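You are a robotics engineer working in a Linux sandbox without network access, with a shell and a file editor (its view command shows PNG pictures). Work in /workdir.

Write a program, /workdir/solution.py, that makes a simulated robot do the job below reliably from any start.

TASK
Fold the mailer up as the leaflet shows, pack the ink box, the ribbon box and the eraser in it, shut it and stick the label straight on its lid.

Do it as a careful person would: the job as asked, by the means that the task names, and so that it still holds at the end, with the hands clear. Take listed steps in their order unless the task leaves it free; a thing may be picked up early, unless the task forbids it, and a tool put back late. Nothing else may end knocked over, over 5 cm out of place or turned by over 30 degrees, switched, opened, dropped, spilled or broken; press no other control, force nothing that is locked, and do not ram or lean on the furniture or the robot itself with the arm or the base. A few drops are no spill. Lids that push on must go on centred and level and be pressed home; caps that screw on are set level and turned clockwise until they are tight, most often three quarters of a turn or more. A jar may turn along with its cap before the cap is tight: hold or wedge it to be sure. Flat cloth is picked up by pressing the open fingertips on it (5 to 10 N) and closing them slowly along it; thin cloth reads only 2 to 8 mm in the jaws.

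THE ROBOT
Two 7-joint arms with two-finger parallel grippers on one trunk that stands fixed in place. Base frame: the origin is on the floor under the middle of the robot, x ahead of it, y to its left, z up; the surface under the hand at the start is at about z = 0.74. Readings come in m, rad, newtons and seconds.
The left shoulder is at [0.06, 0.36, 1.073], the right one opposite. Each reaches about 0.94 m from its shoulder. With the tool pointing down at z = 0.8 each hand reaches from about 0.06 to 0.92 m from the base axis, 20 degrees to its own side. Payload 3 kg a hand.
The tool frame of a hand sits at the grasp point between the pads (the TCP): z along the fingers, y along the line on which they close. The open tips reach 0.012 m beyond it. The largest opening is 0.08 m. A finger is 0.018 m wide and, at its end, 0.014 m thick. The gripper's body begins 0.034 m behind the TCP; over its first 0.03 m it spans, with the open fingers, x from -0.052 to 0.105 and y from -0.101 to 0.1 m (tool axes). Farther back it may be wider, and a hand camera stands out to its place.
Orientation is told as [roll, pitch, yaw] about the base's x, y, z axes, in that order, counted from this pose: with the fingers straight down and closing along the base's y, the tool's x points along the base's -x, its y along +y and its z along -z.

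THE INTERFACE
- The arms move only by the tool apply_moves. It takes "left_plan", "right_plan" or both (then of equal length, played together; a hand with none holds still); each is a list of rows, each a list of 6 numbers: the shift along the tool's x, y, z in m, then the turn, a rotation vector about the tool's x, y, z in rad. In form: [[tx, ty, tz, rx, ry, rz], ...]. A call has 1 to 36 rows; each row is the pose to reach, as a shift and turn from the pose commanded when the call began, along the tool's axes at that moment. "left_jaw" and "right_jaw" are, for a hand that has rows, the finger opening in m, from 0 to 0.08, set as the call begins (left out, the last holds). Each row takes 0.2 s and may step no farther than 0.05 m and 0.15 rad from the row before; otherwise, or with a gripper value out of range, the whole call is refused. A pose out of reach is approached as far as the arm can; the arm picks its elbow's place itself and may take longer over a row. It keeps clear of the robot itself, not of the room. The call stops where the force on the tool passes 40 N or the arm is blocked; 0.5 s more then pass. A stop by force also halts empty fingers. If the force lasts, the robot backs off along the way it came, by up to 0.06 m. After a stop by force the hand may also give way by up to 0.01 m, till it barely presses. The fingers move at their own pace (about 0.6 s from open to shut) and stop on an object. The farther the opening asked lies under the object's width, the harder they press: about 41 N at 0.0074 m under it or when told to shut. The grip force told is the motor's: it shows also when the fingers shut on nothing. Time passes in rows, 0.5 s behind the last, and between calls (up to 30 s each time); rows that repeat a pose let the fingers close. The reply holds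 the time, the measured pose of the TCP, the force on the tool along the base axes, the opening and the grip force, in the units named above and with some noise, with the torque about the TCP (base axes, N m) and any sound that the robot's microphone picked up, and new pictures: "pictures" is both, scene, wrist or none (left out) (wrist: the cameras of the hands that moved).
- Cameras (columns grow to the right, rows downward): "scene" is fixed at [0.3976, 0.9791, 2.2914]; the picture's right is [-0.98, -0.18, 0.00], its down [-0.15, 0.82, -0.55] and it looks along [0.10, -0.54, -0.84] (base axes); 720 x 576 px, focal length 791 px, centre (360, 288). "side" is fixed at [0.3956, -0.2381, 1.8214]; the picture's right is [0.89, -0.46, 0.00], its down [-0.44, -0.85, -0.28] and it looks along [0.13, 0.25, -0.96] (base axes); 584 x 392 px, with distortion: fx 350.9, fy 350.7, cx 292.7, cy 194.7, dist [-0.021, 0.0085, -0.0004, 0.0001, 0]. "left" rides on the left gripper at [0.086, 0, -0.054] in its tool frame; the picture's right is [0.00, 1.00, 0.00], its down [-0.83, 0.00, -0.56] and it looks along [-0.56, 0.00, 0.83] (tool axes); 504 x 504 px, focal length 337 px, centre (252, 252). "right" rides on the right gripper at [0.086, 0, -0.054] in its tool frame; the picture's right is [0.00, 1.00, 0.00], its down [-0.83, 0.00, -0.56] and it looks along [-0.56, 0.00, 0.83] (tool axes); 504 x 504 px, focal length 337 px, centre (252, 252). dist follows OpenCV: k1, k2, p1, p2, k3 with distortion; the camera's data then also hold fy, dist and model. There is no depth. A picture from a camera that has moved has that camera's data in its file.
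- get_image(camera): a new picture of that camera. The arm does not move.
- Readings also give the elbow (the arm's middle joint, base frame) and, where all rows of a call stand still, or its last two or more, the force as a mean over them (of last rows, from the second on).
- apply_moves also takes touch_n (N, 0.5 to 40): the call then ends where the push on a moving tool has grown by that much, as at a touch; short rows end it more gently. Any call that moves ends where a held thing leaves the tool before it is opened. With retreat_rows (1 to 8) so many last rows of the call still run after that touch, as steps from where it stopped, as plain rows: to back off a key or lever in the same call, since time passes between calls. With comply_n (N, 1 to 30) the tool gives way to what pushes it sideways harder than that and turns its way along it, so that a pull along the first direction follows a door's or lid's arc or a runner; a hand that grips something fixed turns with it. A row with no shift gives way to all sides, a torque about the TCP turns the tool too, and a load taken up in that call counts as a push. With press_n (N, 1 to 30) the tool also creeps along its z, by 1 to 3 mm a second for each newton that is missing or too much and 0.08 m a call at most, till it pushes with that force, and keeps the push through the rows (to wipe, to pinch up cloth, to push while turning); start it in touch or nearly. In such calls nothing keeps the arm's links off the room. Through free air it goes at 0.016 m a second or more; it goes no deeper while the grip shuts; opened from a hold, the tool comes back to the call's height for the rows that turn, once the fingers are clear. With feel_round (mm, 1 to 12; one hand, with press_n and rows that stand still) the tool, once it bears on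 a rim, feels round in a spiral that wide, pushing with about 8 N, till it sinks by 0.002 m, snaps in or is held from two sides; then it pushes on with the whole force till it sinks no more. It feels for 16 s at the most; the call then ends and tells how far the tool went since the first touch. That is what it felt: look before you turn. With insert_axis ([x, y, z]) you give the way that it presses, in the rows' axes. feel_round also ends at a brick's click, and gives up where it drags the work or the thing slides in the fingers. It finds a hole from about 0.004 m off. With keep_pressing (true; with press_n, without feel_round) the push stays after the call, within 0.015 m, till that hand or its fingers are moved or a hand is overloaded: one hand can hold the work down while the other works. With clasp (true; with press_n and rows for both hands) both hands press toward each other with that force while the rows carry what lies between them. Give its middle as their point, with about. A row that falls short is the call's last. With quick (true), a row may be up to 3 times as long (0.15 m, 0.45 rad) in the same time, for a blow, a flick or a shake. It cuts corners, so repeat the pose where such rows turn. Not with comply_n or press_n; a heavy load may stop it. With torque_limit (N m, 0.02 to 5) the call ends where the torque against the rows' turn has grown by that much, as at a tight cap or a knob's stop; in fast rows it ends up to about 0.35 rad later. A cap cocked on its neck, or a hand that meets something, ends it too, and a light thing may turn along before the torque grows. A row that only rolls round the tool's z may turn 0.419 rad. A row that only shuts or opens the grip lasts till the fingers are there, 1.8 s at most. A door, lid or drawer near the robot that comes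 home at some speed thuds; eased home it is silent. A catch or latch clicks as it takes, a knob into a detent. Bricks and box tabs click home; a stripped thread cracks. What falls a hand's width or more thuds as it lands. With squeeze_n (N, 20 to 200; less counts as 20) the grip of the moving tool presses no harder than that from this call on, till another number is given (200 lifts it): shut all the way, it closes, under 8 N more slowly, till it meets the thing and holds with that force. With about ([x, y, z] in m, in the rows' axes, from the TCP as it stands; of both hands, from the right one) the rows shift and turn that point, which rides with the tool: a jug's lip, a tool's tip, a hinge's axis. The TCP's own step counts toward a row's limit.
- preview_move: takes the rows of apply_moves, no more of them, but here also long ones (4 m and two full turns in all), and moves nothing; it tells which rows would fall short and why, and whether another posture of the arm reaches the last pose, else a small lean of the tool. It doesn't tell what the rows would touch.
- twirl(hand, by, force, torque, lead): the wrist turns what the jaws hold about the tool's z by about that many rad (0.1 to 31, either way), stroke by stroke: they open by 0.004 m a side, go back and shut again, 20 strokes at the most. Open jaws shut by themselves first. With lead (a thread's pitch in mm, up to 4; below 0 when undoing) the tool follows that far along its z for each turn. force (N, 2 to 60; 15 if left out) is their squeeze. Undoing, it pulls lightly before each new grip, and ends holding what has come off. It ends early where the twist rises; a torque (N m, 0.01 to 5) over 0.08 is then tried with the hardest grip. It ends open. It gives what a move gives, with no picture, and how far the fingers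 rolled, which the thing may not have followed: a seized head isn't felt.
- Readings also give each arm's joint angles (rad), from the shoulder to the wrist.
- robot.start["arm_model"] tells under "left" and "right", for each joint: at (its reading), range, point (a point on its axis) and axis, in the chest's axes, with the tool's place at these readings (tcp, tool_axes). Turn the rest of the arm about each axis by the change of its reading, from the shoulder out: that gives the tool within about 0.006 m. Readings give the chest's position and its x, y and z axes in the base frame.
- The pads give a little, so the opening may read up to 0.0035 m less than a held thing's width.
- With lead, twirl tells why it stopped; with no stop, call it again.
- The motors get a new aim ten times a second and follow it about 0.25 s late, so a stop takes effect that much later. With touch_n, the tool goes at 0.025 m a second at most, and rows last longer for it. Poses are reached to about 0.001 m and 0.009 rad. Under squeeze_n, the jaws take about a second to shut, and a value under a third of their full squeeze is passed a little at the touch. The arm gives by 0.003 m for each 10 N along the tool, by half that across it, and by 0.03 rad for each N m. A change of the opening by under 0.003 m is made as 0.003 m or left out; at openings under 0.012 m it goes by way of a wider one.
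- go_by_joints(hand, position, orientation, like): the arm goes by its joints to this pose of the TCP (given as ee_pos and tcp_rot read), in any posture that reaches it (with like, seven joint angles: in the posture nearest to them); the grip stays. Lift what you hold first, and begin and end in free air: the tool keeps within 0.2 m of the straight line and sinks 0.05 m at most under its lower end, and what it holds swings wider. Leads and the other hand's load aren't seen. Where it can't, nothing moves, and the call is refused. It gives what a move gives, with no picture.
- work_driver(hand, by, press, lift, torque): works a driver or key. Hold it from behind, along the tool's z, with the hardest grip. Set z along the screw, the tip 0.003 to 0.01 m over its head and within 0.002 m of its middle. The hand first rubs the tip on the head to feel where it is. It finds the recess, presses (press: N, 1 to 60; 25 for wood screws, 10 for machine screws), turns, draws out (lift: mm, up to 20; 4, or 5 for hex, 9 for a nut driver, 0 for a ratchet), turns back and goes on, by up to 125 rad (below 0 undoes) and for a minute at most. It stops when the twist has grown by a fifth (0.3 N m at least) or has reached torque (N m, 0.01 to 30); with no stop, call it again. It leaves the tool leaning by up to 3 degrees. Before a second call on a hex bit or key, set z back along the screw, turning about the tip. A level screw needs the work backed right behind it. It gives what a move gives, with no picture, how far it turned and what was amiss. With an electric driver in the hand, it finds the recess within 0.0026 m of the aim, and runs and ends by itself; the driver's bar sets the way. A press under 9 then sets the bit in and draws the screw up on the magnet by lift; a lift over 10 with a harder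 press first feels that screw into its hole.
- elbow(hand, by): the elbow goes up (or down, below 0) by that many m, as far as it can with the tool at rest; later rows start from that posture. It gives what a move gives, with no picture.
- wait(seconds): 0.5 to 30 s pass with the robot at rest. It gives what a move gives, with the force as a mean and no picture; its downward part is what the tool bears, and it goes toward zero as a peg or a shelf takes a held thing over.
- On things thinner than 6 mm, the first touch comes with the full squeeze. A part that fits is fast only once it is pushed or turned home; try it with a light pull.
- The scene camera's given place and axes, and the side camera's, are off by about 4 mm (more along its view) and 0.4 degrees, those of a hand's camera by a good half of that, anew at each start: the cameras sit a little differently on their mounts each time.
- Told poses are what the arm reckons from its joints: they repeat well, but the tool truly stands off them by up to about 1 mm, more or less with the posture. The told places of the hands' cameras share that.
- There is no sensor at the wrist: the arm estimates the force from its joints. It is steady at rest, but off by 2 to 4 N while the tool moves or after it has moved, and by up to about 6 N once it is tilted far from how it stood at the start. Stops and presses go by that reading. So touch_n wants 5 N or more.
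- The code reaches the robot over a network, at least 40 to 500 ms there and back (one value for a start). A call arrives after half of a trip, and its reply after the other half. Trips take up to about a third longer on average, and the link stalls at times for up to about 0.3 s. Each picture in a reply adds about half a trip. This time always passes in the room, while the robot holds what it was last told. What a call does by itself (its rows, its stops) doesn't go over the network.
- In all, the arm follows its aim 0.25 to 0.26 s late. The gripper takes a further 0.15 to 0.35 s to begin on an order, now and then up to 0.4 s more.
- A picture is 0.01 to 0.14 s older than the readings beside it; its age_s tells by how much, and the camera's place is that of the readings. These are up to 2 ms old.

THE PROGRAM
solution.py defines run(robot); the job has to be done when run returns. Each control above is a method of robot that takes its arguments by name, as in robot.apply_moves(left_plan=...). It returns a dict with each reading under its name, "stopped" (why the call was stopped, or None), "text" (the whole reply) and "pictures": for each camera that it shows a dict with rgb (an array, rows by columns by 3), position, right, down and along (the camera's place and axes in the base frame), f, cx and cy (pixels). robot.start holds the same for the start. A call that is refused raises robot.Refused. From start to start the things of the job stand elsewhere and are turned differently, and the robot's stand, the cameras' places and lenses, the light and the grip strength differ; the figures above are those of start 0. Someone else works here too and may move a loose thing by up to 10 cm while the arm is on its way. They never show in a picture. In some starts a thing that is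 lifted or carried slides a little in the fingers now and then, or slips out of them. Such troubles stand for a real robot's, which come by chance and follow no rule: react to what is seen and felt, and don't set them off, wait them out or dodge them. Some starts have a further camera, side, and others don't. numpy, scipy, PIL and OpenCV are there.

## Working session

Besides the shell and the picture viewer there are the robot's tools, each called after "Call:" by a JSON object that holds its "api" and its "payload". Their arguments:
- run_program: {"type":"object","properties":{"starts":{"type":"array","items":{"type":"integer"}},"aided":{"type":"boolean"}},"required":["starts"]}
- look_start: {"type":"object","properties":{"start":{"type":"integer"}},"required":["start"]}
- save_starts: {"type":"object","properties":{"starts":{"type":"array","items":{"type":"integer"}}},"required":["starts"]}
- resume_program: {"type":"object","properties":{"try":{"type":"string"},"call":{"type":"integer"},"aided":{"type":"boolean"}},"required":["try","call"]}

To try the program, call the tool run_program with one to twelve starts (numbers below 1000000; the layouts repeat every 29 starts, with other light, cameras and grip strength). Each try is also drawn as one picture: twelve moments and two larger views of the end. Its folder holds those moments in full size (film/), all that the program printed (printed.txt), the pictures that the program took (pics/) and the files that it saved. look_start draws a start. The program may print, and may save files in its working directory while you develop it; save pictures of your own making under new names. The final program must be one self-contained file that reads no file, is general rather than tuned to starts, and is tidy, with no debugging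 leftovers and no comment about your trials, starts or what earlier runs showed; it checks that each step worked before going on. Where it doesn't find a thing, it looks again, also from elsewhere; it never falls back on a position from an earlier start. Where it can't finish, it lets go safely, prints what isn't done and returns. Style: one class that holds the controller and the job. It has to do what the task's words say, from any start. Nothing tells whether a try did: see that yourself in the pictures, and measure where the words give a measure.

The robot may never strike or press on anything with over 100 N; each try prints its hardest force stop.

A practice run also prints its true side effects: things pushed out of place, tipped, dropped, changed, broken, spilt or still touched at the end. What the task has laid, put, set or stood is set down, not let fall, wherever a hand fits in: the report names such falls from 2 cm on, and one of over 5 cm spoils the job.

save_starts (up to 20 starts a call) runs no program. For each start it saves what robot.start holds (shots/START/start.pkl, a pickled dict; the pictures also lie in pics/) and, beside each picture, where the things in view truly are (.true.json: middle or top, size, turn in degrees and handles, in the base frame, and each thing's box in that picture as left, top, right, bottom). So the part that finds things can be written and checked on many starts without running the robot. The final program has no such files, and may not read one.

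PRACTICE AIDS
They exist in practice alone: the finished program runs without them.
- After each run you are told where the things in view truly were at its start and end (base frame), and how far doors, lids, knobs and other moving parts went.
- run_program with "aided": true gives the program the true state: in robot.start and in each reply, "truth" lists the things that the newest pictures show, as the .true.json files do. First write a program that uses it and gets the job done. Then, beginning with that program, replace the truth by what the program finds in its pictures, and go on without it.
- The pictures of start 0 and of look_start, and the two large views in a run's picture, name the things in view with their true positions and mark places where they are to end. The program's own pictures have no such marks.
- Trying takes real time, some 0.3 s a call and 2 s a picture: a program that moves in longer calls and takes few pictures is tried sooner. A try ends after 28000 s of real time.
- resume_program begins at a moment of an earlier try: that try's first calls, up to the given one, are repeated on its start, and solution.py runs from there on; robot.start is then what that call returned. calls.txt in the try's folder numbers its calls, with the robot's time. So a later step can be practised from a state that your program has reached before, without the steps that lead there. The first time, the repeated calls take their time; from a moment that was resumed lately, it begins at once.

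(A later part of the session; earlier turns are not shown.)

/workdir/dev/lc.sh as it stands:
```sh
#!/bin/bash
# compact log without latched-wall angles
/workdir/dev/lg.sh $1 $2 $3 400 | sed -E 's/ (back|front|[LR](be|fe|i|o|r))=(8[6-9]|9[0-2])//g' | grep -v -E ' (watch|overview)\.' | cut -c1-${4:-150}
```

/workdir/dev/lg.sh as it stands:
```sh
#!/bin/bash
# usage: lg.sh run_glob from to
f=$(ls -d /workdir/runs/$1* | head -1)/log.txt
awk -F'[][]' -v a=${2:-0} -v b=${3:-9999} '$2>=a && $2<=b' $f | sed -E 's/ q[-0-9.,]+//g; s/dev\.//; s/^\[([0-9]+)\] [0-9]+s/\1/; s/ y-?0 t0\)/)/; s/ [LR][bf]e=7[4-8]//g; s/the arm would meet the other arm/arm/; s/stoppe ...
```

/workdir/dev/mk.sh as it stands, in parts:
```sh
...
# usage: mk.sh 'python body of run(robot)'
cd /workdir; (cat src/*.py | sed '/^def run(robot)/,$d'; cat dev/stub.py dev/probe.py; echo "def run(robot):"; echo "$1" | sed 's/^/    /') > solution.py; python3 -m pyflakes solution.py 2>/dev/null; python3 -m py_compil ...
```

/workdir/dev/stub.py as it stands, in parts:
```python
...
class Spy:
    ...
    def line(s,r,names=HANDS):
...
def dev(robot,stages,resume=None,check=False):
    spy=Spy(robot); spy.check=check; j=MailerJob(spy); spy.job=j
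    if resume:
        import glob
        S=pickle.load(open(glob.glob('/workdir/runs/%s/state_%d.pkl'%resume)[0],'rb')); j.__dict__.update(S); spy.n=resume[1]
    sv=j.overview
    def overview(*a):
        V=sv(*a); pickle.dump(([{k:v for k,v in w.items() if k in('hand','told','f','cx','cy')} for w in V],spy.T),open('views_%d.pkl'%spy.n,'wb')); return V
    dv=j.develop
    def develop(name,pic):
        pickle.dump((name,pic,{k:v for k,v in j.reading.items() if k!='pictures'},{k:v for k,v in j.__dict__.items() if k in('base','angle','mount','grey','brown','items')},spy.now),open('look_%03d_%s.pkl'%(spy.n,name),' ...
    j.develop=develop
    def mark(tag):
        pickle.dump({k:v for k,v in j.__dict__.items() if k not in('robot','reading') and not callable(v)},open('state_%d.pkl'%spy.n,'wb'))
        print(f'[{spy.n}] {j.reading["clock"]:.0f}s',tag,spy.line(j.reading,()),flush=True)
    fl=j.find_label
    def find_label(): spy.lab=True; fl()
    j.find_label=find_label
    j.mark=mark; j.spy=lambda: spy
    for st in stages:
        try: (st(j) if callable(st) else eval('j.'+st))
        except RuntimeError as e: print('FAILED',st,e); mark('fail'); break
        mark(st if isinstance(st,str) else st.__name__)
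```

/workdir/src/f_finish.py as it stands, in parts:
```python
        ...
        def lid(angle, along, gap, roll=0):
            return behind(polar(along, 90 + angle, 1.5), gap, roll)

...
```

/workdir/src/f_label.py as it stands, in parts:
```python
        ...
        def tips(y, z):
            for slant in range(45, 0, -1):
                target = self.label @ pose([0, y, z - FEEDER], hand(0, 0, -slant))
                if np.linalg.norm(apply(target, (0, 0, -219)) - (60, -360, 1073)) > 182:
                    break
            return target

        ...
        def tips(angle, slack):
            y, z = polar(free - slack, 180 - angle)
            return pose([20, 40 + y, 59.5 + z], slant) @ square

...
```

Call:
{"api": "run_program", "payload": {"starts": [0,2,8,25], "aided": true}}

```text
start 0: the program ran to its end; ended at 1041 s after 493 calls; force stops 0; side effects: none; picture: runs/095_start0/film.png
truly, at the start (base frame, m): mailer middle [0.45, -0.005, 0.741], turned -80.0 degrees; ink box middle [0.532, 0.395, 0.749], turned -47.0 degrees; mailer inside top [0.454, -0.004, 0.743], turned -80.0 degrees; ribbon box middle [0.711, 0.155, 0.748], turned -104.0 degrees; eraser middle [0.529, -0.412, 0.748], turned 136.0 degrees; label middle [0.637, -0.274, 0.799], turned -115.0 degrees; label feeder middle [0.671, -0.29, 0.775], turned -115.0 degrees; mailer left lid wing middle [0.59, 0.123, 0.741], turned to 0.0 degrees (shut 90.0, open 0.0); mailer left back ear middle [0.509, 0.119, 0.741], turned to 0.0 degrees (shut 90.0, open 0.0); mailer right inner wall middle [0.481, -0.187, 0.741], turned to -0.0 degrees (shut 90.0, open 0.0); mailer tuck flap middle [0.68, 0.034, 0.741], turned to -0.0 degrees (shut 90.0, open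 0.0); mailer lid middle [0.607, 0.021, 0.741], turned to -0.0 degrees (shut 90.0, open 0.0); mailer right back ear middle [0.546, -0.103, 0.741], turned to 0.0 degrees (shut 90.0, open 0.0); mailer right lid wing middle [0.624, -0.08, 0.741], turned to 0.0 degrees (shut 90.0, open 0.0); mailer right wall top middle [0.476, -0.157, 0.741], turned to -0.0 degrees (shut 90.0, open 0.0); mailer right outer wall middle [0.471, -0.125, 0.741], turned to -0.0 degrees (shut 90.0, open 0.0)
truly, at the end (base frame, m): mailer middle [0.466, 0.048, 0.741], turned -83.0 degrees; ink box middle [0.463, 0.094, 0.752], turned 8.0 degrees; mailer inside top [0.47, 0.048, 0.743], turned -83.0 degrees; ribbon box middle [0.462, 0.019, 0.751], turned -3.0 degrees; eraser middle [0.467, 0.057, 0.761], turned -179.0 degrees; label middle [0.474, 0.029, 0.808], turned -83.0 degrees; mailer lid middle [0.467, 0.048, 0.807], turned to 78.3 degrees (shut 90.0, open 0.0); mailer right wall top middle [0.477, -0.042, 0.799], turned to 86.9 degrees (shut 90.0, open 0.0); mailer back wall middle [0.516, 0.054, 0.77], turned to 91.3 degrees (shut 90.0, open 0.0); mailer right lid wing middle [0.473, -0.033, 0.787], turned to 91.3 degrees (shut 90.0, open 0.0); mailer tuck flap middle [0.418, 0.042, 0.791], turned to 99.4 degrees (shut 90.0, open 0.0); mailer left wall top middle [0.455, 0.137, 0.799], turned to 86.6 degrees (shut 90.0, open 0.0); mailer left lid wing middle [0.454, 0.124, 0.788], turned to 103.1 degrees (shut 90.0, open 0.0); mailer right inner wall middle [0.477, -0.038, 0.771], turned to 92.4 degrees (shut 90.0, open 0.0); mailer right back ear middle [0.505, -0.038, 0.768], turned to 89.5 degrees (shut 90.0, open 0.0); mailer right outer wall middle [0.477, -0.045, 0.77],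 turned to 89.5 degrees (shut 90.0, open 0.0)
truly, parts that move: mailer left lid wing turns from 90 (shut) to 0 (open) degrees: 0 at the start, 0 to 172 on the way, 103.1 at the end; mailer left back ear turns from 90 (shut) to 0 (open) degrees: 0 at the start, 0 to 145.4 on the way, 89.5 at the end; mailer right inner wall turns from 90 (shut) to 0 (open) degrees: -0 at the start, -0.1 to 154.5 on the way, 92.4 at the end; mailer tuck flap turns from 90 (shut) to 0 (open) degrees: -0 at the start, -2.5 to 149.3 on the way, 99.4 at the end; mailer lid turns from 90 (shut) to 0 (open) degrees: -0 at the start, -57.8 to 83.2 on the way, 78.3 at the end; mailer right back ear turns from 90 (shut) to 0 (open) degrees: 0 at the start, 0 to 145.6 on the way, 89.5 at the end; mailer right lid wing turns from 90 (shut) to 0 (open) degrees: 0 at the start, -0.9 to 172 on the way, 91.3 at the end; mailer right wall top turns from 90 (shut) to 0 (open) degrees: -0 at the start, -1.6 to 90.1 on the way, 86.9 at the end
ked {'ink box': array([-21.96184063,   8.45585979]), 'ribbon box': array([21.26890849,  3.77663168]), 'eraser': array([ 1.23877882, 13.10581316])}  M(9,6,1 y7 t0) back=90 front=90 Li=91 Lo=90 Lr=88 lid=-26 Rr=88 Rw=-1 tuck=-1
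[368] 790s pack("eraser")  M(9,6,1 y7 t0) back=90 front=90 Li=91 Lo=90 Lr=88 lid=-26 Rr=88 Rw=-1 tuck=-1
[374] 801s inspect 0.92 lid=-26 tuck=-2 |  M(0,-1,1 y0 t0) Lbe=89 Lr=88 lid=-26 Rbe=89 Ri=91 Ro=90 Rr=88 Rw=-1 tuck=-1
[374] 801s inspect(None,["lid","tuck"])  M(0,-1,1 y0 t0) Lbe=89 Lr=88 lid=-26 Rbe=89 Ri=91 Ro=90 Rr=88 Rw=-1 tuck=-1
[417] 884s inspect 0.92 lid=-9 Lw=101 Rw=95 tuck=81 |  M(-0,-1,1 y0 t0) Lbe=89 Lr=88 Lw=104 lid=-12 Rbe=89 Ri=91 Ro=90 Rr=88 Rw=91 tuck=81
[417] 884s fold_lid_flaps()  M(-0,-1,1 y0 t0) Lbe=89 Lr=88 Lw=104 lid=-12 Rbe=89 Ri=91 Ro=90 Rr=88 Rw=91 tuck=81
[440] 928s inspect 0.85 lid=64 |  M(-0,-1,1 y0 t0) Lbe=89 Li=92 Lo=90 Lr=87 Lw=103 lid=62 Rbe=89 Ro=90 Rr=88 Rw=91
[440] 928s shut()  M(-0,-1,1 y0 t0) Lbe=89 Li=92 Lo=90 Lr=87 Lw=103 lid=62 Rbe=89 Ro=90 Rr=88 Rw=91
[445] 938s label contrast 1.09  M(-0,-1,1 y0 t0) LAB(5,-1,0 y3 t0) Lo=90 Lr=87 Lw=103 Rbe=89 Rfe=89 Ri=92 Ro=90 Rr=88 Rw=91
[451] 951s pinched  M(-0,-1,1 y0 t0) LAB(0,-5,19 y-0 t45) back=91 lid=62 Rbe=89 Rfe=89 Ri=92 Ro=90 Rr=88 Rw=91 tuck=105
[452] 956s peeled  M(-0,-1,1 y0 t0) LAB(1,-32,78 y1 t49) Lr=87 lid=62 Rbe=89 Rfe=89 Ri=92 Ro=90 Rr=88 Rw=91 tuck=105
[452] 956s peel_label()  M(-0,-1,1 y0 t0) LAB(1,-32,78 y1 t49) Lr=87 lid=62 Rbe=89 Rfe=89 Ri=92 Ro=90 Rr=88 Rw=91 tuck=105
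[457] 969s label contrast 0.75  M(-0,-1,1 y0 t0) LAB(20,10,107 y0 t49) back=91 front=90 Lw=103 lid=62 Rfe=89 Ri=92 Ro=90 Rr=88 Rw=91 tuck=105
[457] 969s held [1.1 1.5] 0.1  M(-0,-1,1 y0 t0) LAB(20,10,107 y0 t49) back=91 front=90 Lw=103 lid=62 Rfe=89 Ri=92 Ro=90 Rr=88 Rw=91 tuck=105
[459] 975s laid  M(-0,-4,1 y-1 t0) LAB(19,5,73 y-1 t7) back=91 front=90 Lw=103 lid=82 Rfe=89 Ri=92 Ro=90 Rr=88 Rw=91 tuck=97
[464] 986s released  M(-0,-4,1 y-1 t0) LAB(19,1,66 y-1 t7) back=91 front=90 lid=82 Rbe=89 Rfe=89 Ri=92 Ro=90 Rr=88 Rw=91 tuck=97
[467] 992s lay_label()  M(-0,-5,1 y-1 t0) LAB(19,2,70 y-1 t13) back=91 Lr=87 Lw=103 lid=76 Rbe=89 Ri=92 Ro=90 Rr=88 Rw=91 tuck=101
[493] 1041s label contrast 0.26  M(5,-44,1 y-4 t0) LAB(25,-39,68 y-4 t10) back=91 Lr=87 Lw=103 lid=78 Rbe=90 Ri=92 Ro=90 Rr=87 Rw=91 tuck=99
FAILED rub_label() the label is not on the lid
[493] 1041s fail  M(5,-44,1 y-4 t0) LAB(25,-39,68 y-4 t10) back=91 Lr=87 Lw=103 lid=78 Rbe=90 Ri=92 Ro=90 Rr=87 Rw=91 tuck=99

start 2: the program ran to its end; ended at 233 s after 116 calls; force stops 0; side effects: none; picture: runs/095_start2/film.png
truly, at the start (base frame, m): mailer middle [0.476, 0.051, 0.741], turned 28.0 degrees; ink box middle [0.423, 0.411, 0.749], turned -11.0 degrees; mailer inside top [0.474, 0.054, 0.743], turned 28.0 degrees; ribbon box middle [0.545, 0.335, 0.748], turned 27.0 degrees; eraser middle [0.308, -0.22, 0.748], turned -180.0 degrees; label middle [0.375, -0.295, 0.799], turned -88.0 degrees; mailer right lid wing middle [0.491, 0.239, 0.741], turned to 0.0 degrees (shut 90.0, open 0.0); mailer tuck flap middle [0.365, 0.256, 0.741], turned to -0.0 degrees (shut 90.0, open 0.0); mailer lid middle [0.4, 0.19, 0.741], turned to -0.0 degrees (shut 90.0, open 0.0); mailer right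 back ear middle [0.537, 0.173, 0.741], turned to 0.0 degrees (shut 90.0, open 0.0); mailer back wall middle [0.438, 0.121, 0.741], turned to -0.0 degrees (shut 90.0, open 0.0); mailer left lid wing middle [0.31, 0.142, 0.741], turned to 0.0 degrees (shut 90.0, open 0.0); label feeder middle [0.413, -0.294, 0.775], turned -88.0 degrees; mailer front wall middle [0.514, -0.019, 0.741], turned to 0.0 degrees (shut 90.0, open 0.0); mailer right outer wall middle [0.583, 0.109, 0.741], turned to -0.0 degrees (shut 90.0, open 0.0); mailer right wall top middle [0.611, 0.124, 0.741], turned to -0.0 degrees (shut 90.0, open 0.0)
truly, at the end (base frame, m): mailer middle [0.357, 0.08, 0.742], turned -90.0 degrees; ink box middle [0.423, 0.411, 0.749], turned -11.0 degrees; mailer inside top [0.361, 0.08, 0.743], turned -90.0 degrees; ribbon box middle [0.56, 0.36, 0.748], turned 28.0 degrees; eraser middle [0.536, -0.19, 0.748], turned 178.0 degrees; label middle [0.375, -0.295, 0.799], turned -88.0 degrees; mailer right back ear middle [0.435, -0.032, 0.742], turned to 0.2 degrees (shut 90.0, open 0.0); mailer right wall top middle [0.356, -0.074, 0.742], turned to 0.1 degrees (shut 90.0, open 0.0); mailer right inner wall middle [0.356, -0.105, 0.742], turned to 0.0 degrees (shut 90.0, open 0.0); mailer right outer wall middle [0.356, -0.042, 0.742], turned to 0.0 degrees (shut 90.0, open 0.0); mailer right lid wing middle [0.515, -0.023, 0.742], turned to 0.1 degrees (shut 90.0, open 0.0); mailer left front ear middle [0.279, 0.193, 0.742], turned to 0.5 degrees (shut 90.0, open 0.0); mailer left wall top middle [0.357, 0.234, 0.742], turned to 0.1 degrees (shut 90.0, open 0.0); mailer left inner wall middle [0.358, 0.265, 0.742], turned to -0.0 degrees (shut 90.0, open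 0.0); mailer left outer wall middle [0.357, 0.202, 0.742], turned to 0.0 degrees (shut 90.0, open 0.0); mailer right front ear middle [0.278, -0.032, 0.742], turned to 0.2 degrees (shut 90.0, open 0.0)
truly, parts that move: mailer right lid wing turns from 90 (shut) to 0 (open) degrees: 0 at the start, 0 to 0.1 on the way, 0.1 at the end; mailer tuck flap turns from 90 (shut) to 0 (open) degrees: -0 at the start, -0 to -0 on the way, 0 at the end; mailer lid turns from 90 (shut) to 0 (open) degrees: -0 at the start, -0 to -0 on the way, 0 at the end; mailer right back ear turns from 90 (shut) to 0 (open) degrees: 0 at the start, 0 to 0.2 on the way, 0.2 at the end; mailer back wall turns from 90 (shut) to 0 (open) degrees: -0 at the start, -0 to -0 on the way, 0 at the end; mailer left lid wing turns from 90 (shut) to 0 (open) degrees: 0 at the start, 0 to 0 on the way, 0 at the end; mailer front wall turns from 90 (shut) to 0 (open) degrees: 0 at the start, 0 to 0 on the way, -0 at the end; mailer right outer wall turns from 90 (shut) to 0 (open) degrees: -0 at the start, -0 to 0.1 on the way, 0 at the end
[10] 14s label spot 2.05  M(1,-3,1 y-0 t0) 
[36] 64s label spot 2.03  M(1,-3,1 y-0 t0) 
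[58] 104s label spot 2.03  M(1,-3,1 y-0 t0) 
[80] 154s label spot 2.04  M(1,-2,2 y-0 t0) 
[104] 206s label spot 2.01  M(2,1,2 y0 t0) 
FAILED make_room() a pose is out of reach
[116] 233s fail  M(14,-25,2 y-1 t0)  | left hand out of reach, approached as far as the arm can: row 3 (row 3: joint 4 at its end (1 is at the shoulder); short by 0.022 m and 0.0 rad)

start 8: the program ran to its end; ended at 472 s after 232 calls; force stops 0; side effects: none; picture: runs/095_start8/film.png
truly, at the start (base frame, m): mailer middle [0.499, -0.031, 0.741], turned 10.0 degrees; ink box middle [0.366, 0.261, 0.749], turned -153.0 degrees; mailer inside top [0.499, -0.027, 0.743], turned 10.0 degrees; ribbon box middle [0.604, 0.253, 0.748], turned 99.0 degrees; eraser middle [0.397, -0.195, 0.748], turned -88.0 degrees; label middle [0.631, -0.239, 0.799], turned -61.0 degrees; label feeder middle [0.664, -0.221, 0.775], turned -61.0 degrees; mailer front wall middle [0.513, -0.109, 0.741], turned to 0.0 degrees (shut 90.0, open 0.0); mailer right front ear middle [0.624, -0.089, 0.741], turned to -0.0 degrees (shut 90.0, open 0.0); mailer left front ear middle [0.402, -0.128, 0.741], turned to -0.0 degrees (shut 90.0, open 0.0); mailer tuck flap middle [0.459, 0.199, 0.741], turned to -0.0 degrees (shut 90.0, open 0.0); mailer right lid wing middle [0.573, 0.143, 0.741], turned to 0.0 degrees (shut 90.0, open 0.0); mailer lid middle [0.472, 0.125, 0.741], turned to -0.0 degrees (shut 90.0, open 0.0); mailer right outer wall middle [0.62, -0.01, 0.741], turned to -0.0 degrees (shut 90.0, open 0.0); mailer right back ear middle [0.597, 0.066, 0.741], turned to 0.0 degrees (shut 90.0, open 0.0); mailer left outer wall middle [0.379, -0.052, 0.741], turned to -0.0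 degrees (shut 90.0, open 0.0)
truly, at the end (base frame, m): mailer middle [0.451, 0.095, 0.742], turned -89.0 degrees; ink box middle [0.418, 0.439, 0.749], turned -153.0 degrees; mailer inside top [0.455, 0.095, 0.743], turned -89.0 degrees; ribbon box middle [0.65, 0.33, 0.748], turned 98.0 degrees; eraser middle [0.42, -0.25, 0.748], turned -88.0 degrees; label middle [0.631, -0.239, 0.799], turned -61.0 degrees; mailer right lid wing middle [0.555, -0.006, 0.835], turned to 0.0 degrees (shut 90.0, open 0.0); mailer left front ear middle [0.387, 0.207, 0.766], turned to 0.0 degrees (shut 90.0, open 0.0); mailer tuck flap middle [0.578, 0.097, 0.905], turned to 1.5 degrees (shut 90.0, open 0.0); mailer front wall middle [0.388, 0.094, 0.767], turned to 66.5 degrees (shut 90.0, open 0.0); mailer left outer wall middle [0.449, 0.217, 0.742], turned to 0.0 degrees (shut 90.0, open 0.0); mailer left wall top middle [0.449, 0.249, 0.742], turned to 0.1 degrees (shut 90.0, open 0.0); mailer lid middle [0.553, 0.097, 0.834], turned to 16.1 degrees (shut 90.0, open 0.0); mailer left inner wall middle [0.448, 0.28, 0.742], turned to -0.0 degrees (shut 90.0, open 0.0); mailer left lid wing middle [0.552, 0.199, 0.835], turned to 0.0 degrees (shut 90.0, open 0.0); mailer right back ear middle [0.52, -0.016, 0.763], turned to -1.2 degrees (shut 90.0, open 0.0)
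truly, parts that move: mailer front wall turns from 90 (shut) to 0 (open) degrees: 0 at the start, 0 to 130.3 on the way, 66.5 at the end; mailer right front ear turns from 90 (shut) to 0 (open) degrees: -0 at the start, -0 to 0.5 on the way, 0.4 at the end; mailer left front ear turns from 90 (shut) to 0 (open) degrees: -0 at the start, -0 to -0 on the way, 0 at the end; mailer tuck flap turns from 90 (shut) to 0 (open) degrees: -0 at the start, -0 to 8.8 on the way, 1.5 at the end; mailer right lid wing turns from 90 (shut) to 0 (open) degrees: 0 at the start, 0 to 0 on the way, 0 at the end; mailer lid turns from 90 (shut) to 0 (open) degrees: -0 at the start, -0 to 34.9 on the way, 16.1 at the end; mailer right outer wall turns from 90 (shut) to 0 (open) degrees: -0 at the start, -0.2 to 0.1 on the way, 0.1 at the end; mailer right back ear turns from 90 (shut) to 0 (open) degrees: 0 at the start, -1.2 to 0.1 on the way, -1.2 at the end
[10] 14s label spot 2.17  M(-1,-3,1 y0 t0) 
[57] 100s label spot 2.16  M(-0,-3,1 y0 t0) 
[73] 129s label spot 2.16  M(-0,-3,1 y0 t0) 
[88] 156s label spot 2.16  M(-0,-3,1 y0 t0) 
[110] 204s label spot 2.14  M(0,-3,2 y-0 t0) 
[136] 260s label spot 2.16  M(3,-0,2 y1 t0) 
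[136] 260s make_room()  M(3,-0,2 y1 t0) 
[160] 305s calibrated  M(-0,-1,2 y1 t0) 
[160] 305s calibrate()  M(-0,-1,2 y1 t0) 
[191] 374s inspect 0.96 front=67 |  M(0,-1,1 y0 t0) 
[191] 374s fold_front()  M(0,-1,1 y0 t0) 
[214] 427s raise_back()  M(0,0,10 y1 t10) back=10 front=67 lid=11 tuck=1
[231] 468s inspect 0.87 front=67 lid=19 tuck=3 back=52 |  M(0,0,2 y1 t0) Lbe=-1 lid=16 Rbe=-1 tuck=2
[231] 468s fold_back()  M(0,0,2 y1 t0) Lbe=-1 lid=16 Rbe=-1 tuck=2
FAILED crease_front() a pose is out of reach
[232] 472s fail  M(0,0,2 y1 t0) front=66 lid=16 Rbe=-1 tuck=2 | left hand out of reach, approached as far as the arm can: row 12 (row 12: joint 2, 4 at its end (1 is at the shoulder); short by 0.008 m and 0.07 rad)

start 25: the program ran to its end; ended at 1070 s after 536 calls; force stops 2, the hardest at 40 N; side effects: mo label is still touched; picture: runs/095_start25/film.png
truly, at the start (base frame, m): mailer middle [0.55, -0.055, 0.741], turned 163.0 degrees; ink box middle [0.445, 0.159, 0.749], turned -66.0 degrees; mailer inside top [0.549, -0.059, 0.743], turned 163.0 degrees; ribbon box middle [0.535, 0.203, 0.748], turned 79.0 degrees; eraser middle [0.4, -0.314, 0.748], turned 125.0 degrees; label middle [0.593, -0.371, 0.799], turned -55.0 degrees; mailer tuck flap middle [0.481, -0.277, 0.741], turned to -0.0 degrees (shut 90.0, open 0.0); mailer lid middle [0.503, -0.206, 0.741], turned to -0.0 degrees (shut 90.0, open 0.0); mailer right lid wing middle [0.405, -0.176, 0.741], turned to 0.0 degrees (shut 90.0, open 0.0); label feeder middle [0.623, -0.349, 0.775], turned -55.0 degrees; mailer left lid wing middle [0.601, -0.237, 0.741], turned to 0.0 degrees (shut 90.0, open 0.0); mailer back wall middle [0.526, -0.131, 0.741], turned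 to -0.0 degrees (shut 90.0, open 0.0); mailer right back ear middle [0.42, -0.096, 0.741], turned to 0.0 degrees (shut 90.0, open 0.0); mailer left back ear middle [0.634, -0.163, 0.741], turned to 0.0 degrees (shut 90.0, open 0.0); mailer front wall middle [0.574, 0.021, 0.741], turned to 0.0 degrees (shut 90.0, open 0.0); mailer left front ear middle [0.681, -0.013, 0.741], turned to -0.0 degrees (shut 90.0, open 0.0)
truly, at the end (base frame, m): mailer middle [0.481, 0.034, 0.741], turned -83.0 degrees; ink box middle [0.478, 0.073, 0.752], turned 7.0 degrees; mailer inside top [0.485, 0.034, 0.743], turned -83.0 degrees; ribbon box middle [0.484, -0.01, 0.751], turned -172.0 degrees; label middle [0.596, -0.369, 0.805], turned -55.0 degrees; label feeder middle [0.626, -0.348, 0.775], turned -56.0 degrees; mailer right outer wall middle [0.492, -0.059, 0.77], turned to 89.5 degrees (shut 90.0, open 0.0); mailer right wall top middle [0.491, -0.056, 0.799], turned to 89.6 degrees (shut 90.0, open 0.0); mailer right inner wall middle [0.491, -0.052, 0.771], turned to 89.7 degrees (shut 90.0, open 0.0); mailer right front ear middle [0.462, -0.059, 0.769], turned to 89.4 degrees (shut 90.0, open 0.0); mailer right lid wing middle [0.487, -0.048, 0.79], turned to 91.2 degrees (shut 90.0, open 0.0); mailer left wall top middle [0.47, 0.123, 0.799], turned to 89.8 degrees (shut 90.0, open 0.0); mailer left lid wing middle [0.468, 0.11, 0.791], turned to 103.2 degrees (shut 90.0, open 0.0); mailer left outer wall middle [0.47, 0.127, 0.77], turned to 89.5 degrees (shut 90.0, open 0.0); mailer left back ear middle [0.498, 0.126, 0.768], turned to 89.4 degrees (shut 90.0, open 0.0); mailer left inner wall middle [0.471, 0.119, 0.771], turned to 89.5 degrees (shut 90.0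, open 0.0)
truly, parts that move: mailer tuck flap turns from 90 (shut) to 0 (open) degrees: -0 at the start, -2.5 to 153.6 on the way, 101 at the end; mailer lid turns from 90 (shut) to 0 (open) degrees: -0 at the start, -57.9 to 91.3 on the way, 75 at the end; mailer right lid wing turns from 90 (shut) to 0 (open) degrees: 0 at the start, 0 to 172 on the way, 91.2 at the end; mailer left lid wing turns from 90 (shut) to 0 (open) degrees: 0 at the start, 0 to 172 on the way, 103.2 at the end; mailer back wall turns from 90 (shut) to 0 (open) degrees: -0 at the start, -0 to 91.3 on the way, 91.2 at the end; mailer right back ear turns from 90 (shut) to 0 (open) degrees: 0 at the start, -1.6 to 143.5 on the way, 89.4 at the end; mailer left back ear turns from 90 (shut) to 0 (open) degrees: 0 at the start, -1.4 to 147.6 on the way, 89.4 at the end; mailer front wall turns from 90 (shut) to 0 (open) degrees: 0 at the start, 0 to 152.8 on the way, 89.2 at the end
e("right")  M(-1,-1,1 y-1 t0) Lbe=78 lid=-28 Rbe=89 Rfe=89 Ri=88 Ro=90 Rr=91 tuck=-2
[392] 799s click True  M(0,0,1 y0 t0) Lbe=89 Lfe=89 Li=88 Lo=90 Lr=91 Rfe=89 Ri=89 Ro=90 Rr=90
[399] 812s inspect 0.76 lid=-25 tuck=-5 Lo=90 |  M(-2,-4,1 y0 t0) Lbe=89 Lo=90 Lr=91 lid=-27 Rbe=89 Ro=90 Rr=90 tuck=-1
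[399] 812s fold_side("left")  M(-2,-4,1 y0 t0) Lbe=89 Lo=90 Lr=91 lid=-27 Rbe=89 Ro=90 Rr=90 tuck=-1
[417] 845s packed {'ink box': array([-40.32102682,   4.17170335])}  M(-1,-1,1 y0 t0) back=89 front=90 Li=88 Lr=91 lid=-28 Ri=89 Rr=90 tuck=-1
[417] 845s pack("ink box")  M(-1,-1,1 y0 t0) back=89 front=90 Li=88 Lr=91 lid=-28 Ri=89 Rr=90 tuck=-1
[435] 880s packed {'ink box': array([-39.75497716,   4.7033459 ]), 'ribbon box': array([43.57806375,  2.93333705])}  M(-1,0,1 y1 t0) back=89 front=90 Li=88 Lr=91 lid=-28 Ri=89 Rr=90 tuck=-1
[435] 880s pack("ribbon box")  M(-1,0,1 y1 t0) back=89 front=90 Li=88 Lr=91 lid=-28 Ri=89 Rr=90 tuck=-1
[451] 910s packed {'ink box': array([-42.08032437,   4.68345702]), 'ribbon box': array([41.34236635,  3.41152661]), 'eraser': array([1.19273994, 4.08412272])}  M(-1,0,1 y1 t0) back=89 front=90 Li=88 Lr=91 lid=-28 Ri=89 Rr=90 tuck=-1
[451] 910s pack("eraser")  M(-1,0,1 y1 t0) back=89 front=90 Li=88 Lr=91 lid=-28 Ri=89 Rr=90 tuck=-1
[457] 922s inspect 0.87 lid=-28 tuck=-3 |  M(-2,-1,1 y0 t0) Lbe=89 Lr=91 lid=-28 Rbe=89 Ri=89 Ro=90 Rr=90 tuck=-1
[457] 922s inspect(None,["lid","tuck"])  M(-2,-1,1 y0 t0) Lbe=89 Lr=91 lid=-28 Rbe=89 Ri=89 Ro=90 Rr=90 tuck=-1
[500] 1002s inspect 0.90 lid=-10 Lw=104 Rw=95 tuck=85 |  M(-1,-2,1 y-0 t0) Lbe=89 Lr=90 Lw=104 lid=-12 Rbe=89 Ri=89 Ro=90 Rr=90 Rw=91 tuck=85
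[500] 1002s fold_lid_flaps()  M(-1,-2,1 y-0 t0) Lbe=89 Lr=90 Lw=104 lid=-12 Rbe=89 Ri=89 Ro=90 Rr=90 Rw=91 tuck=85
[524] 1045s inspect 0.89 lid=77 |  M(-2,0,1 y0 t0) Lbe=89 Li=90 Lo=90 Lr=90 Lw=103 lid=75 Rbe=89 Ro=90 Rr=90 Rw=91
[524] 1045s shut()  M(-2,0,1 y0 t0) Lbe=89 Li=90 Lo=90 Lr=90 Lw=103 lid=75 Rbe=89 Ro=90 Rr=90 Rw=91
[529] 1054s label contrast 1.11  M(-2,0,1 y0 t0) LAB(-0,-2,0 y0 t0) Lbe=89 Li=90 Lo=90 Lr=90 Lw=103 Rbe=89 Ro=90 Rr=90 Rw=91
FAILED peel_label() stopped in row 3 (right hand): the force on the tool passed its limit at 40 N (the readings are from after the stop); the commanded pose is now the measured one
[536] 1070s fail  M(-2,0,1 y0 t0) LAB(1,3,6 y0 t0) Lo=90 Lr=90 Lw=103 Rbe=89 Rfe=89 Ri=90 Ro=90 Rr=90 Rw=91 STOP stopped in row 3 (right hand): the force on the tool passed its limit at 40 N (the readings are from after the
```

```bash
cd /workdir; python3 - <<'E'
s=open('dev/stub.py').read()
s=s.replace("""print(f'[{spy.n}] {j.reading["clock"]:.0f}s',tag,spy.line(j.reading,()),flush=True)""","""print(f'[{spy.n}] {j.reading["clock"]:.0f}s',tag,spy.line(j.reading,()),flush=True,file=mf)""")
s=s.replace("    sv=j.overview\n","    mf=open('marks.txt','w')\n    sv=j.overview\n")
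open('dev/stub.py','w').write(s)
E
dev/lc.sh 095_start25 500 536 190 | grep -v travel; echo; dev/lc.sh 095_start0 417 440 190 | grep -v travel
```

```text
503 feel.nudge R(94.1,-4.8,58.8) F(1,-1,5) o55.8 M(-1,-2,1) lid=-12 Rw=91 tuck=85
504 feel.nudge R(94.5,-4.3,57.9) F(2,-6,22) o55.8 M(-1,-2,1) lid=-12 Rw=91 tuck=85
505 hold_down.nudge R(94.8,-4.2,57.8) F(2,-2,22) o55.8 M(-1,-2,1) lid=-12 Rw=91 tuck=85
507 straighten.swing L(-181.3,60.3,219.9) F(0,-1,0) o79.5 M(-1,-2,1) lid=-12 Rw=91 tuck=85
509 shut L(-0.4,-31.5,86.6) F(2,-0,4) o79.5 M(-1,-2,1) Lw=103 lid=56 Rw=91 tuck=85
510 shut L(-0.3,-26.2,85.5) F(1,-1,4) o70.6 M(-2,-1,1) Lw=103 lid=56 Rw=91 tuck=85
511 shut L(-0.9,-23.0,84.3) F(1,-2,3) o62.7 M(-2,-2,1 y1 t0) Lw=103 lid=57 Rw=91 tuck=94
512 shut L(-0.5,-19.0,82.8) F(-0,-1,1) o55.8 M(-2,-2,1 y1 t0) Lw=103 lid=56 Rw=91 tuck=108
513 shut L(-0.7,-23.0,74.0) F(1,1,5) o55.8 M(-2,-2,1 y1 t0) Lw=103 lid=67 Rw=91 tuck=105
514 shut L(-1.3,-28.0,72.7) F(-0,4,3) o66.0 M(-3,-4,1 y2 t0) Lw=103 lid=69 Rw=91 tuck=104
515 shut L(-0.9,-31.2,63.3) F(-1,-1,11) o65.7 M(-3,-5,1 y2 t0) lid=91 Rw=91 tuck=89
516 shut.lift L(-1.9,-30.6,66.2) F(1,0,0) o65.7 M(-3,-5,1 y2 t0) lid=91 Rw=91 tuck=88
517 lift.settle L(-2.0,-31.0,123.2) F(2,-0,0) o65.7 M(-3,-5,2 y2 t0) lid=90 Rw=91 tuck=89
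518 shut.lift R(96.1,-5.2,57.6) F(0,0,0) o56.1 M(-4,-5,2 y2 t0) Lw=103 lid=78 Rw=91 tuck=100
519 lift.settle R(95.6,-5.7,115.2) F(0,0,0) o56.1 M(-4,-5,1 y2 t0) Lw=103 lid=75 Rw=91 tuck=101
529 find_label.look R(412.8,64.2,210.7) F(-0,-1,-0) o79.9 M(-2,0,1) LAB(-0,-2,0 y0 t0) Lw=103 Rw=91
532 peel_label.reach R(436.7,18.9,129.7) F(1,2,0) o20.8 M(-2,0,1) LAB(1,-0,0 y0 t0) Lw=103 Rw=91
533 peel_label.settle R(438.6,15.2,80.0) F(-2,1,0) o20.8 M(-2,0,1) LAB(1,-0,0 y0 t0) Lw=103 Rw=91
534 peel_label R(426.0,37.7,65.1) F(-0,0,3) o20.8 M(-2,0,1) LAB(1,-0,2 y0 t0) Lw=103 Rw=91
535 peel_label R(426.3,37.2,68.7) F(-0,-2,3) o3.3 M(-2,0,1) LAB(1,3,7 y0 t0) Lw=103 Rw=91 STOP row 1 (right hand):  at 40 N (the readings are from after the
536 peel_label R(427.0,36.5,67.1) F(1,-4,10) o2.6 M(-2,0,1) LAB(1,3,6 y0 t0) Lw=103 Rw=91 STOP row 3 (right hand):  at 40 N (the readings are from after the

420 feel.nudge R(93.7,-4.7,60.0) F(-0,-3,7) o55.9 M(-0,-1,1) lid=-12 Rw=91 tuck=81
421 feel.nudge R(94.3,-3.5,57.9) F(2,-5,18) o56.2 M(-0,-1,1) lid=-12 Rw=91 tuck=81
422 hold_down.nudge R(95.4,-3.4,57.3) F(1,-4,21) o55.9 M(-0,-1,1) lid=-12 Rw=91 tuck=81
425 shut L(-0.6,-31.8,86.1) F(2,-1,7) o80.1 M(-0,-1,1) Lw=103 lid=57 Rw=91 tuck=80
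426 shut L(-0.1,-27.0,85.7) F(2,-2,4) o71.0 M(-0,-2,1) Lw=103 lid=57 Rw=91 tuck=80
427 shut L(-0.1,-23.0,84.6) F(1,-4,4) o63.2 M(-1,-2,1) Lw=103 lid=56 Rw=91 tuck=94
428 shut L(-0.9,-19.3,82.7) F(1,-5,2) o56.4 M(-1,-2,1 y1 t0) Lw=103 lid=57 Rw=91 tuck=107
429 shut L(-0.3,-22.8,73.4) F(-1,-1,7) o55.9 M(-1,-2,1 y1 t0) Lw=103 lid=68 Rw=91 tuck=104
430 shut L(0.1,-29.6,72.8) F(-0,1,3) o66.0 M(-2,-3,1 y1 t0) Lw=103 lid=70 Rw=91 tuck=104
431 shut L(0.0,-30.7,69.6) F(-0,-6,24) o65.0 M(-2,-3,1 y1 t0) Lw=103 lid=82 Rw=91 tuck=96
432 shut.lift L(-0.8,-31.0,72.7) F(2,-2,0) o65.8 M(-2,-3,1 y1 t0) Lw=103 lid=79 Rw=91 tuck=99
433 lift.settle L(-1.1,-30.5,129.4) F(0,-0,0) o65.8 M(-2,-3,1 y1 t0) Lw=103 lid=62 Rw=91 tuck=105
434 shut.lift R(96.0,-3.2,58.5) F(-1,-1,2) o55.9 M(-2,-3,1 y1 t0) Lw=103 lid=62 Rw=91 tuck=105
435 lift.settle R(95.4,-3.5,116.0) F(-1,-0,-2) o55.9 M(-2,-3,1 y1 t0) Lw=103 lid=62 Rw=91 tuck=105
```

```bash
cd /workdir
dev/lg.sh 095_start2 104 116 250; echo; dev/lg.sh 095_start8 228 232 250; grep -E '^\[(231|232)\]' runs/095_start8/log.txt | cut -c1-200; echo; dev/lc.sh 095_start0 305 368 150 | grep -v -E 'travel|look'; grep packed runs/095_start0/printed.txt | cut -c1-200
```

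```text
104 overview.look L(135.9,135.4,417.6) F(1,0,-1) o79.9 R(217.7,-153.3,419.8) F(1,-0,1) o79.6 M(-56,21,2 y-73 t0) 
105 slide_blank.travel L(-159.5,-70.9,109.3) F(1,-0,-0) o0.0 M(2,1,2) 
106 straighten.swing L(-159.6,-71.8,109.4) F(1,-0,-1) o0.0 M(2,1,2) 
107 slide_blank.travel L(-160.3,-71.2,92.3) F(0,0,-1) o0.0 M(2,1,2) 
108 slide_blank.travel R(161.0,72.5,109.8) F(-1,0,2) o0.0 M(2,1,2) 
109 slide_blank.travel R(160.6,72.5,91.6) F(-1,1,1) o0.0 M(2,1,2) 
110 slide_blank.look L(-160.3,-71.1,92.3) F(-0,1,-2) o0.0 R(160.6,72.4,91.6) F(-1,1,0) o0.0 M(2,1,2) 
111 slide_blank.settle L(-159.1,-72.0,8.1) F(-1,-1,0) o0.0 R(160.0,72.0,8.1) F(-0,0,-0) o0.0 M(2,1,2) 
112 make_room.slide_blank L(-160.2,-71.8,2.3) F(-0,-0,0) o0.0 R(159.8,71.4,1.5) F(-1,0,0) o0.0 M(2,1,2) 
113 make_room.slide_blank L(-151.4,-62.4,2.4) F(-1,-0,-1) o0.0 R(150.8,62.7,1.7) F(-0,1,1) o0.0 M(-0,1,2) 
114 make_room.slide_blank L(-138.1,-88.3,2.2) F(-0,-1,-2) o0.0 R(165.6,33.4,1.4) F(2,1,1) o0.0 M(14,-26,2 y-1 t0) 
115 make_room.slide_blank L(-146.8,-97.2,11.1) F(1,-1,-2) o0.0 R(175.2,42.1,11.5) F(1,-1,0) o0.0 M(14,-25,2 y-1 t0) 
116 overview.travel L(-146.1,-95.2,87.6) F(-0,-0,-1) o79.9 M(14,-25,2 y-1 t0)  | left hand out of reach, approached as far as the arm can: row 3 (row 3: joint 4 at its end (1 is at the shoulder); short by 0.022 m and 0.0 rad)

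228 watch.travel L(-144.6,40.9,246.6) F(-2,-1,-1) o80.0 M(0,-1,2 y1 t0) front=66 lid=16 Rbe=-1 tuck=2
229 watch.travel R(144.5,39.5,246.5) F(-1,-1,-1) o79.8 M(0,-1,2 y1 t0) Lbe=-1 lid=16 Rbe=-1 tuck=2
230 watch.travel R(144.7,39.5,246.3) F(-1,-1,-1) o79.8 M(0,-1,2 y1 t0) Lbe=-1 lid=16 Rbe=-1 tuck=2
231 watch.look L(-144.2,41.1,246.0) F(-3,-0,1) o80.0 R(144.6,39.5,246.3) F(-1,-1,-1) o79.8 M(0,-1,2 y1 t0) Lbe=-1 lid=16 Rbe=-1 tuck=2
232 approach.travel L(-135.4,-101.2,191.8) F(-1,3,1) o0.0 M(0,0,2 y1 t0) front=66 lid=16 Rbe=-1 tuck=2 | left hand out of reach, approached as far as the arm can: row 12 (row 12: joint 2, 4 at its end (1 is at the shoulder); short by 0.008 m and 0.07
[231] 468s watch.look L(-144.2,41.1,246.0) F(-3,-0,1) o80.0 q0.0,0.0,0.8 R(144.6,39.5,246.3) F(-1,-1,-1) o79.8 q0.2,-0.0,0.9 M(0,-1,2 y1 t0) Lbe=-1 lid=16 Rbe=-1 tuck=2
[232] 472s approach.travel L(-135.4,-101.2,191.8) F(-1,3,1) o0.0 q1.4,1.6,1.4 M(0,0,2 y1 t0) front=66 lid=16 Rbe=-1 tuck=2 | left hand out of reach, approached as far as the arm can: row 12 (row 12: j

305 latch.palm L(-89.4,-19.0,15.5) F(0,-2,11) o30.4 M(-0,2,1) Li=95
306 latch.palm L(-89.1,-18.4,14.9) F(-2,-6,20) o30.4 M(-0,2,1)
307 fold_side.let_go R(65.7,-49.4,22.7) F(-0,-2,1) o42.6 M(-0,2,1)
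308 fold_side.let_go R(66.6,-51.1,88.4) F(1,0,-1) o42.6 M(-0,2,1)
309 fold_side.lift L(-88.6,-18.2,17.4) F(2,-1,-0) o30.4 M(-0,2,1)
310 lift.settle L(-89.6,-18.3,93.9) F(1,-1,-0) o30.4 M(-0,2,1)
314 straighten.swing L(-144.4,40.1,246.0) F(1,-1,1) o80.1 M(-0,2,1) lid=-27 Rw=-1 tuck=-1
322 pick.settle L(-323.8,36.9,32.0) F(1,-3,2) o66.0 M(-0,-3,1) lid=-27 tuck=-1
323 pack.pick L(-323.2,37.5,7.4) F(0,-1,2) o66.0 M(-0,-3,1) lid=-27
324 pack.pick L(-323.1,37.5,7.3) F(0,-0,2) o43.2 M(-0,-3,1) lid=-27
325 pack.carry L(-249.9,0.2,32.8) F(1,-1,-1) o43.2 M(-0,-3,1) lid=-27 tuck=-1
326 pack.carry L(-27.9,0.8,87.6) F(1,-2,-1) o43.2 M(-0,-3,1) lid=-27
327 pack L(-27.5,1.5,45.7) F(2,-2,2) o43.2 M(-0,-3,1) lid=-27
328 pack L(-39.9,1.7,15.9) F(1,-1,1) o43.2 M(-0,-3,1) lid=-27
329 pack.let_go L(-40.1,1.8,16.0) F(1,-1,1) o51.2 M(-0,-2,1) lid=-27
330 pack.let_go L(-39.8,1.7,86.0) F(0,-0,-0) o51.2 M(-0,-2,1) lid=-27 tuck=-1
332 straighten.swing L(-0.4,-6.8,210.0) F(-0,-1,-0) o80.1 M(-0,-2,1) lid=-27 Rw=-1 tuck=-1
339 pick.settle L(-147.6,250.6,31.5) F(1,-0,0) o61.9 M(5,15,1 y11 t0) lid=-26 Rw=-1 tuck=-1
340 pack.pick L(-147.1,251.3,6.7) F(1,-2,1) o61.9 M(6,15,1 y11 t0) lid=-26 Rw=-1 tuck=-1
341 pack.pick L(-147.1,251.2,6.7) F(2,-2,1) o38.2 M(6,15,1 y11 t0) lid=-26 Rw=-1 tuck=-1
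342 pack.carry L(-251.8,0.9,32.5) F(2,-1,-1) o38.2 M(6,15,1 y11 t0) lid=-26 tuck=-1
343 pack.carry L(-251.5,1.2,32.8) F(1,-2,0) o38.2 M(6,15,1 y11 t0) lid=-26 tuck=-1
344 pack.carry L(27.9,1.5,86.1) F(-1,-1,-1) o38.2 M(6,15,1 y11 t0) lid=-26
345 pack L(27.9,2.6,45.0) F(2,-1,1) o38.5 M(8,6,1 y8 t0) lid=-26
346 pack L(34.6,3.1,25.2) F(2,-2,1) o38.5 M(9,6,1 y7 t0) lid=-26 STOP row 8 (left hand): the force on the tool changed by as much as was asked; the co
347 pack.let_go L(34.5,2.3,24.2) F(2,-2,1) o46.3 M(9,6,1 y7 t0) lid=-26
348 pack.let_go L(34.7,2.0,93.9) F(2,-1,-2) o46.3 M(9,6,1 y7 t0) lid=-26 Rw=-1
353 straighten.swing L(-310.1,-15.3,299.3) F(0,-1,1) o80.1 M(9,6,1 y7 t0) lid=-26 Rw=-1 tuck=-1
358 pick.settle R(482.2,31.2,32.4) F(-0,0,-1) o51.5 M(9,6,1 y7 t0) tuck=-1
359 pack.pick R(481.9,32.0,7.3) F(0,-3,0) o51.5 M(9,6,1 y7 t0) tuck=-1
360 pack.pick R(481.9,32.0,7.3) F(0,-3,1) o27.8 M(9,6,1 y7 t0) tuck=-1
361 pack.carry R(249.7,2.0,32.4) F(-1,0,0) o27.8 M(9,6,1 y7 t0) lid=-26 Rw=-1
362 pack.carry R(1.5,5.2,93.6) F(-0,-1,-1) o27.8 M(9,6,1 y7 t0) lid=-26
363 pack R(0.6,5.3,51.0) F(-2,0,-1) o27.8 M(9,6,1 y7 t0) lid=-26
364 pack R(1.7,6.7,28.2) F(-1,0,1) o27.8 M(9,6,1 y7 t0) lid=-26 STOP row 10 (right hand): the force on the tool changed by as much as was asked; the c
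365 pack.let_go R(1.7,6.7,28.2) F(-1,0,1) o35.9 M(9,6,1 y7 t0) lid=-26
366 pack.let_go R(1.9,7.1,98.0) F(1,-1,2) o35.9 M(9,6,1 y7 t0) lid=-26
[334] 719s packed {'ink box': array([-40.41142151,   1.09360666])}  M(-0,-2,1 y-0 t0) back=89 front=90 Li=91 Lr=88 lid=-27 Ri=91 Rr=89 Rw=-1 tuck=-1
[351] 757s packed {'ink box': array([-32.30706536,   4.78438347]), 'ribbon box': array([34.77071701,  1.24748671])}  M(9,6,1 y7 t0) back=90 front=90 Li=91 Lo=90 Lr=88 lid=-26 Rr=88 Rw=-1 tuck=-1
[368] 790s packed {'ink box': array([-21.96184063,   8.45585979]), 'ribbon box': array([21.26890849,  3.77663168]), 'eraser': array([ 1.23877882, 13.10581316])}  M(9,6,1 y7 t0) back=90 front=90 Li=91 
```

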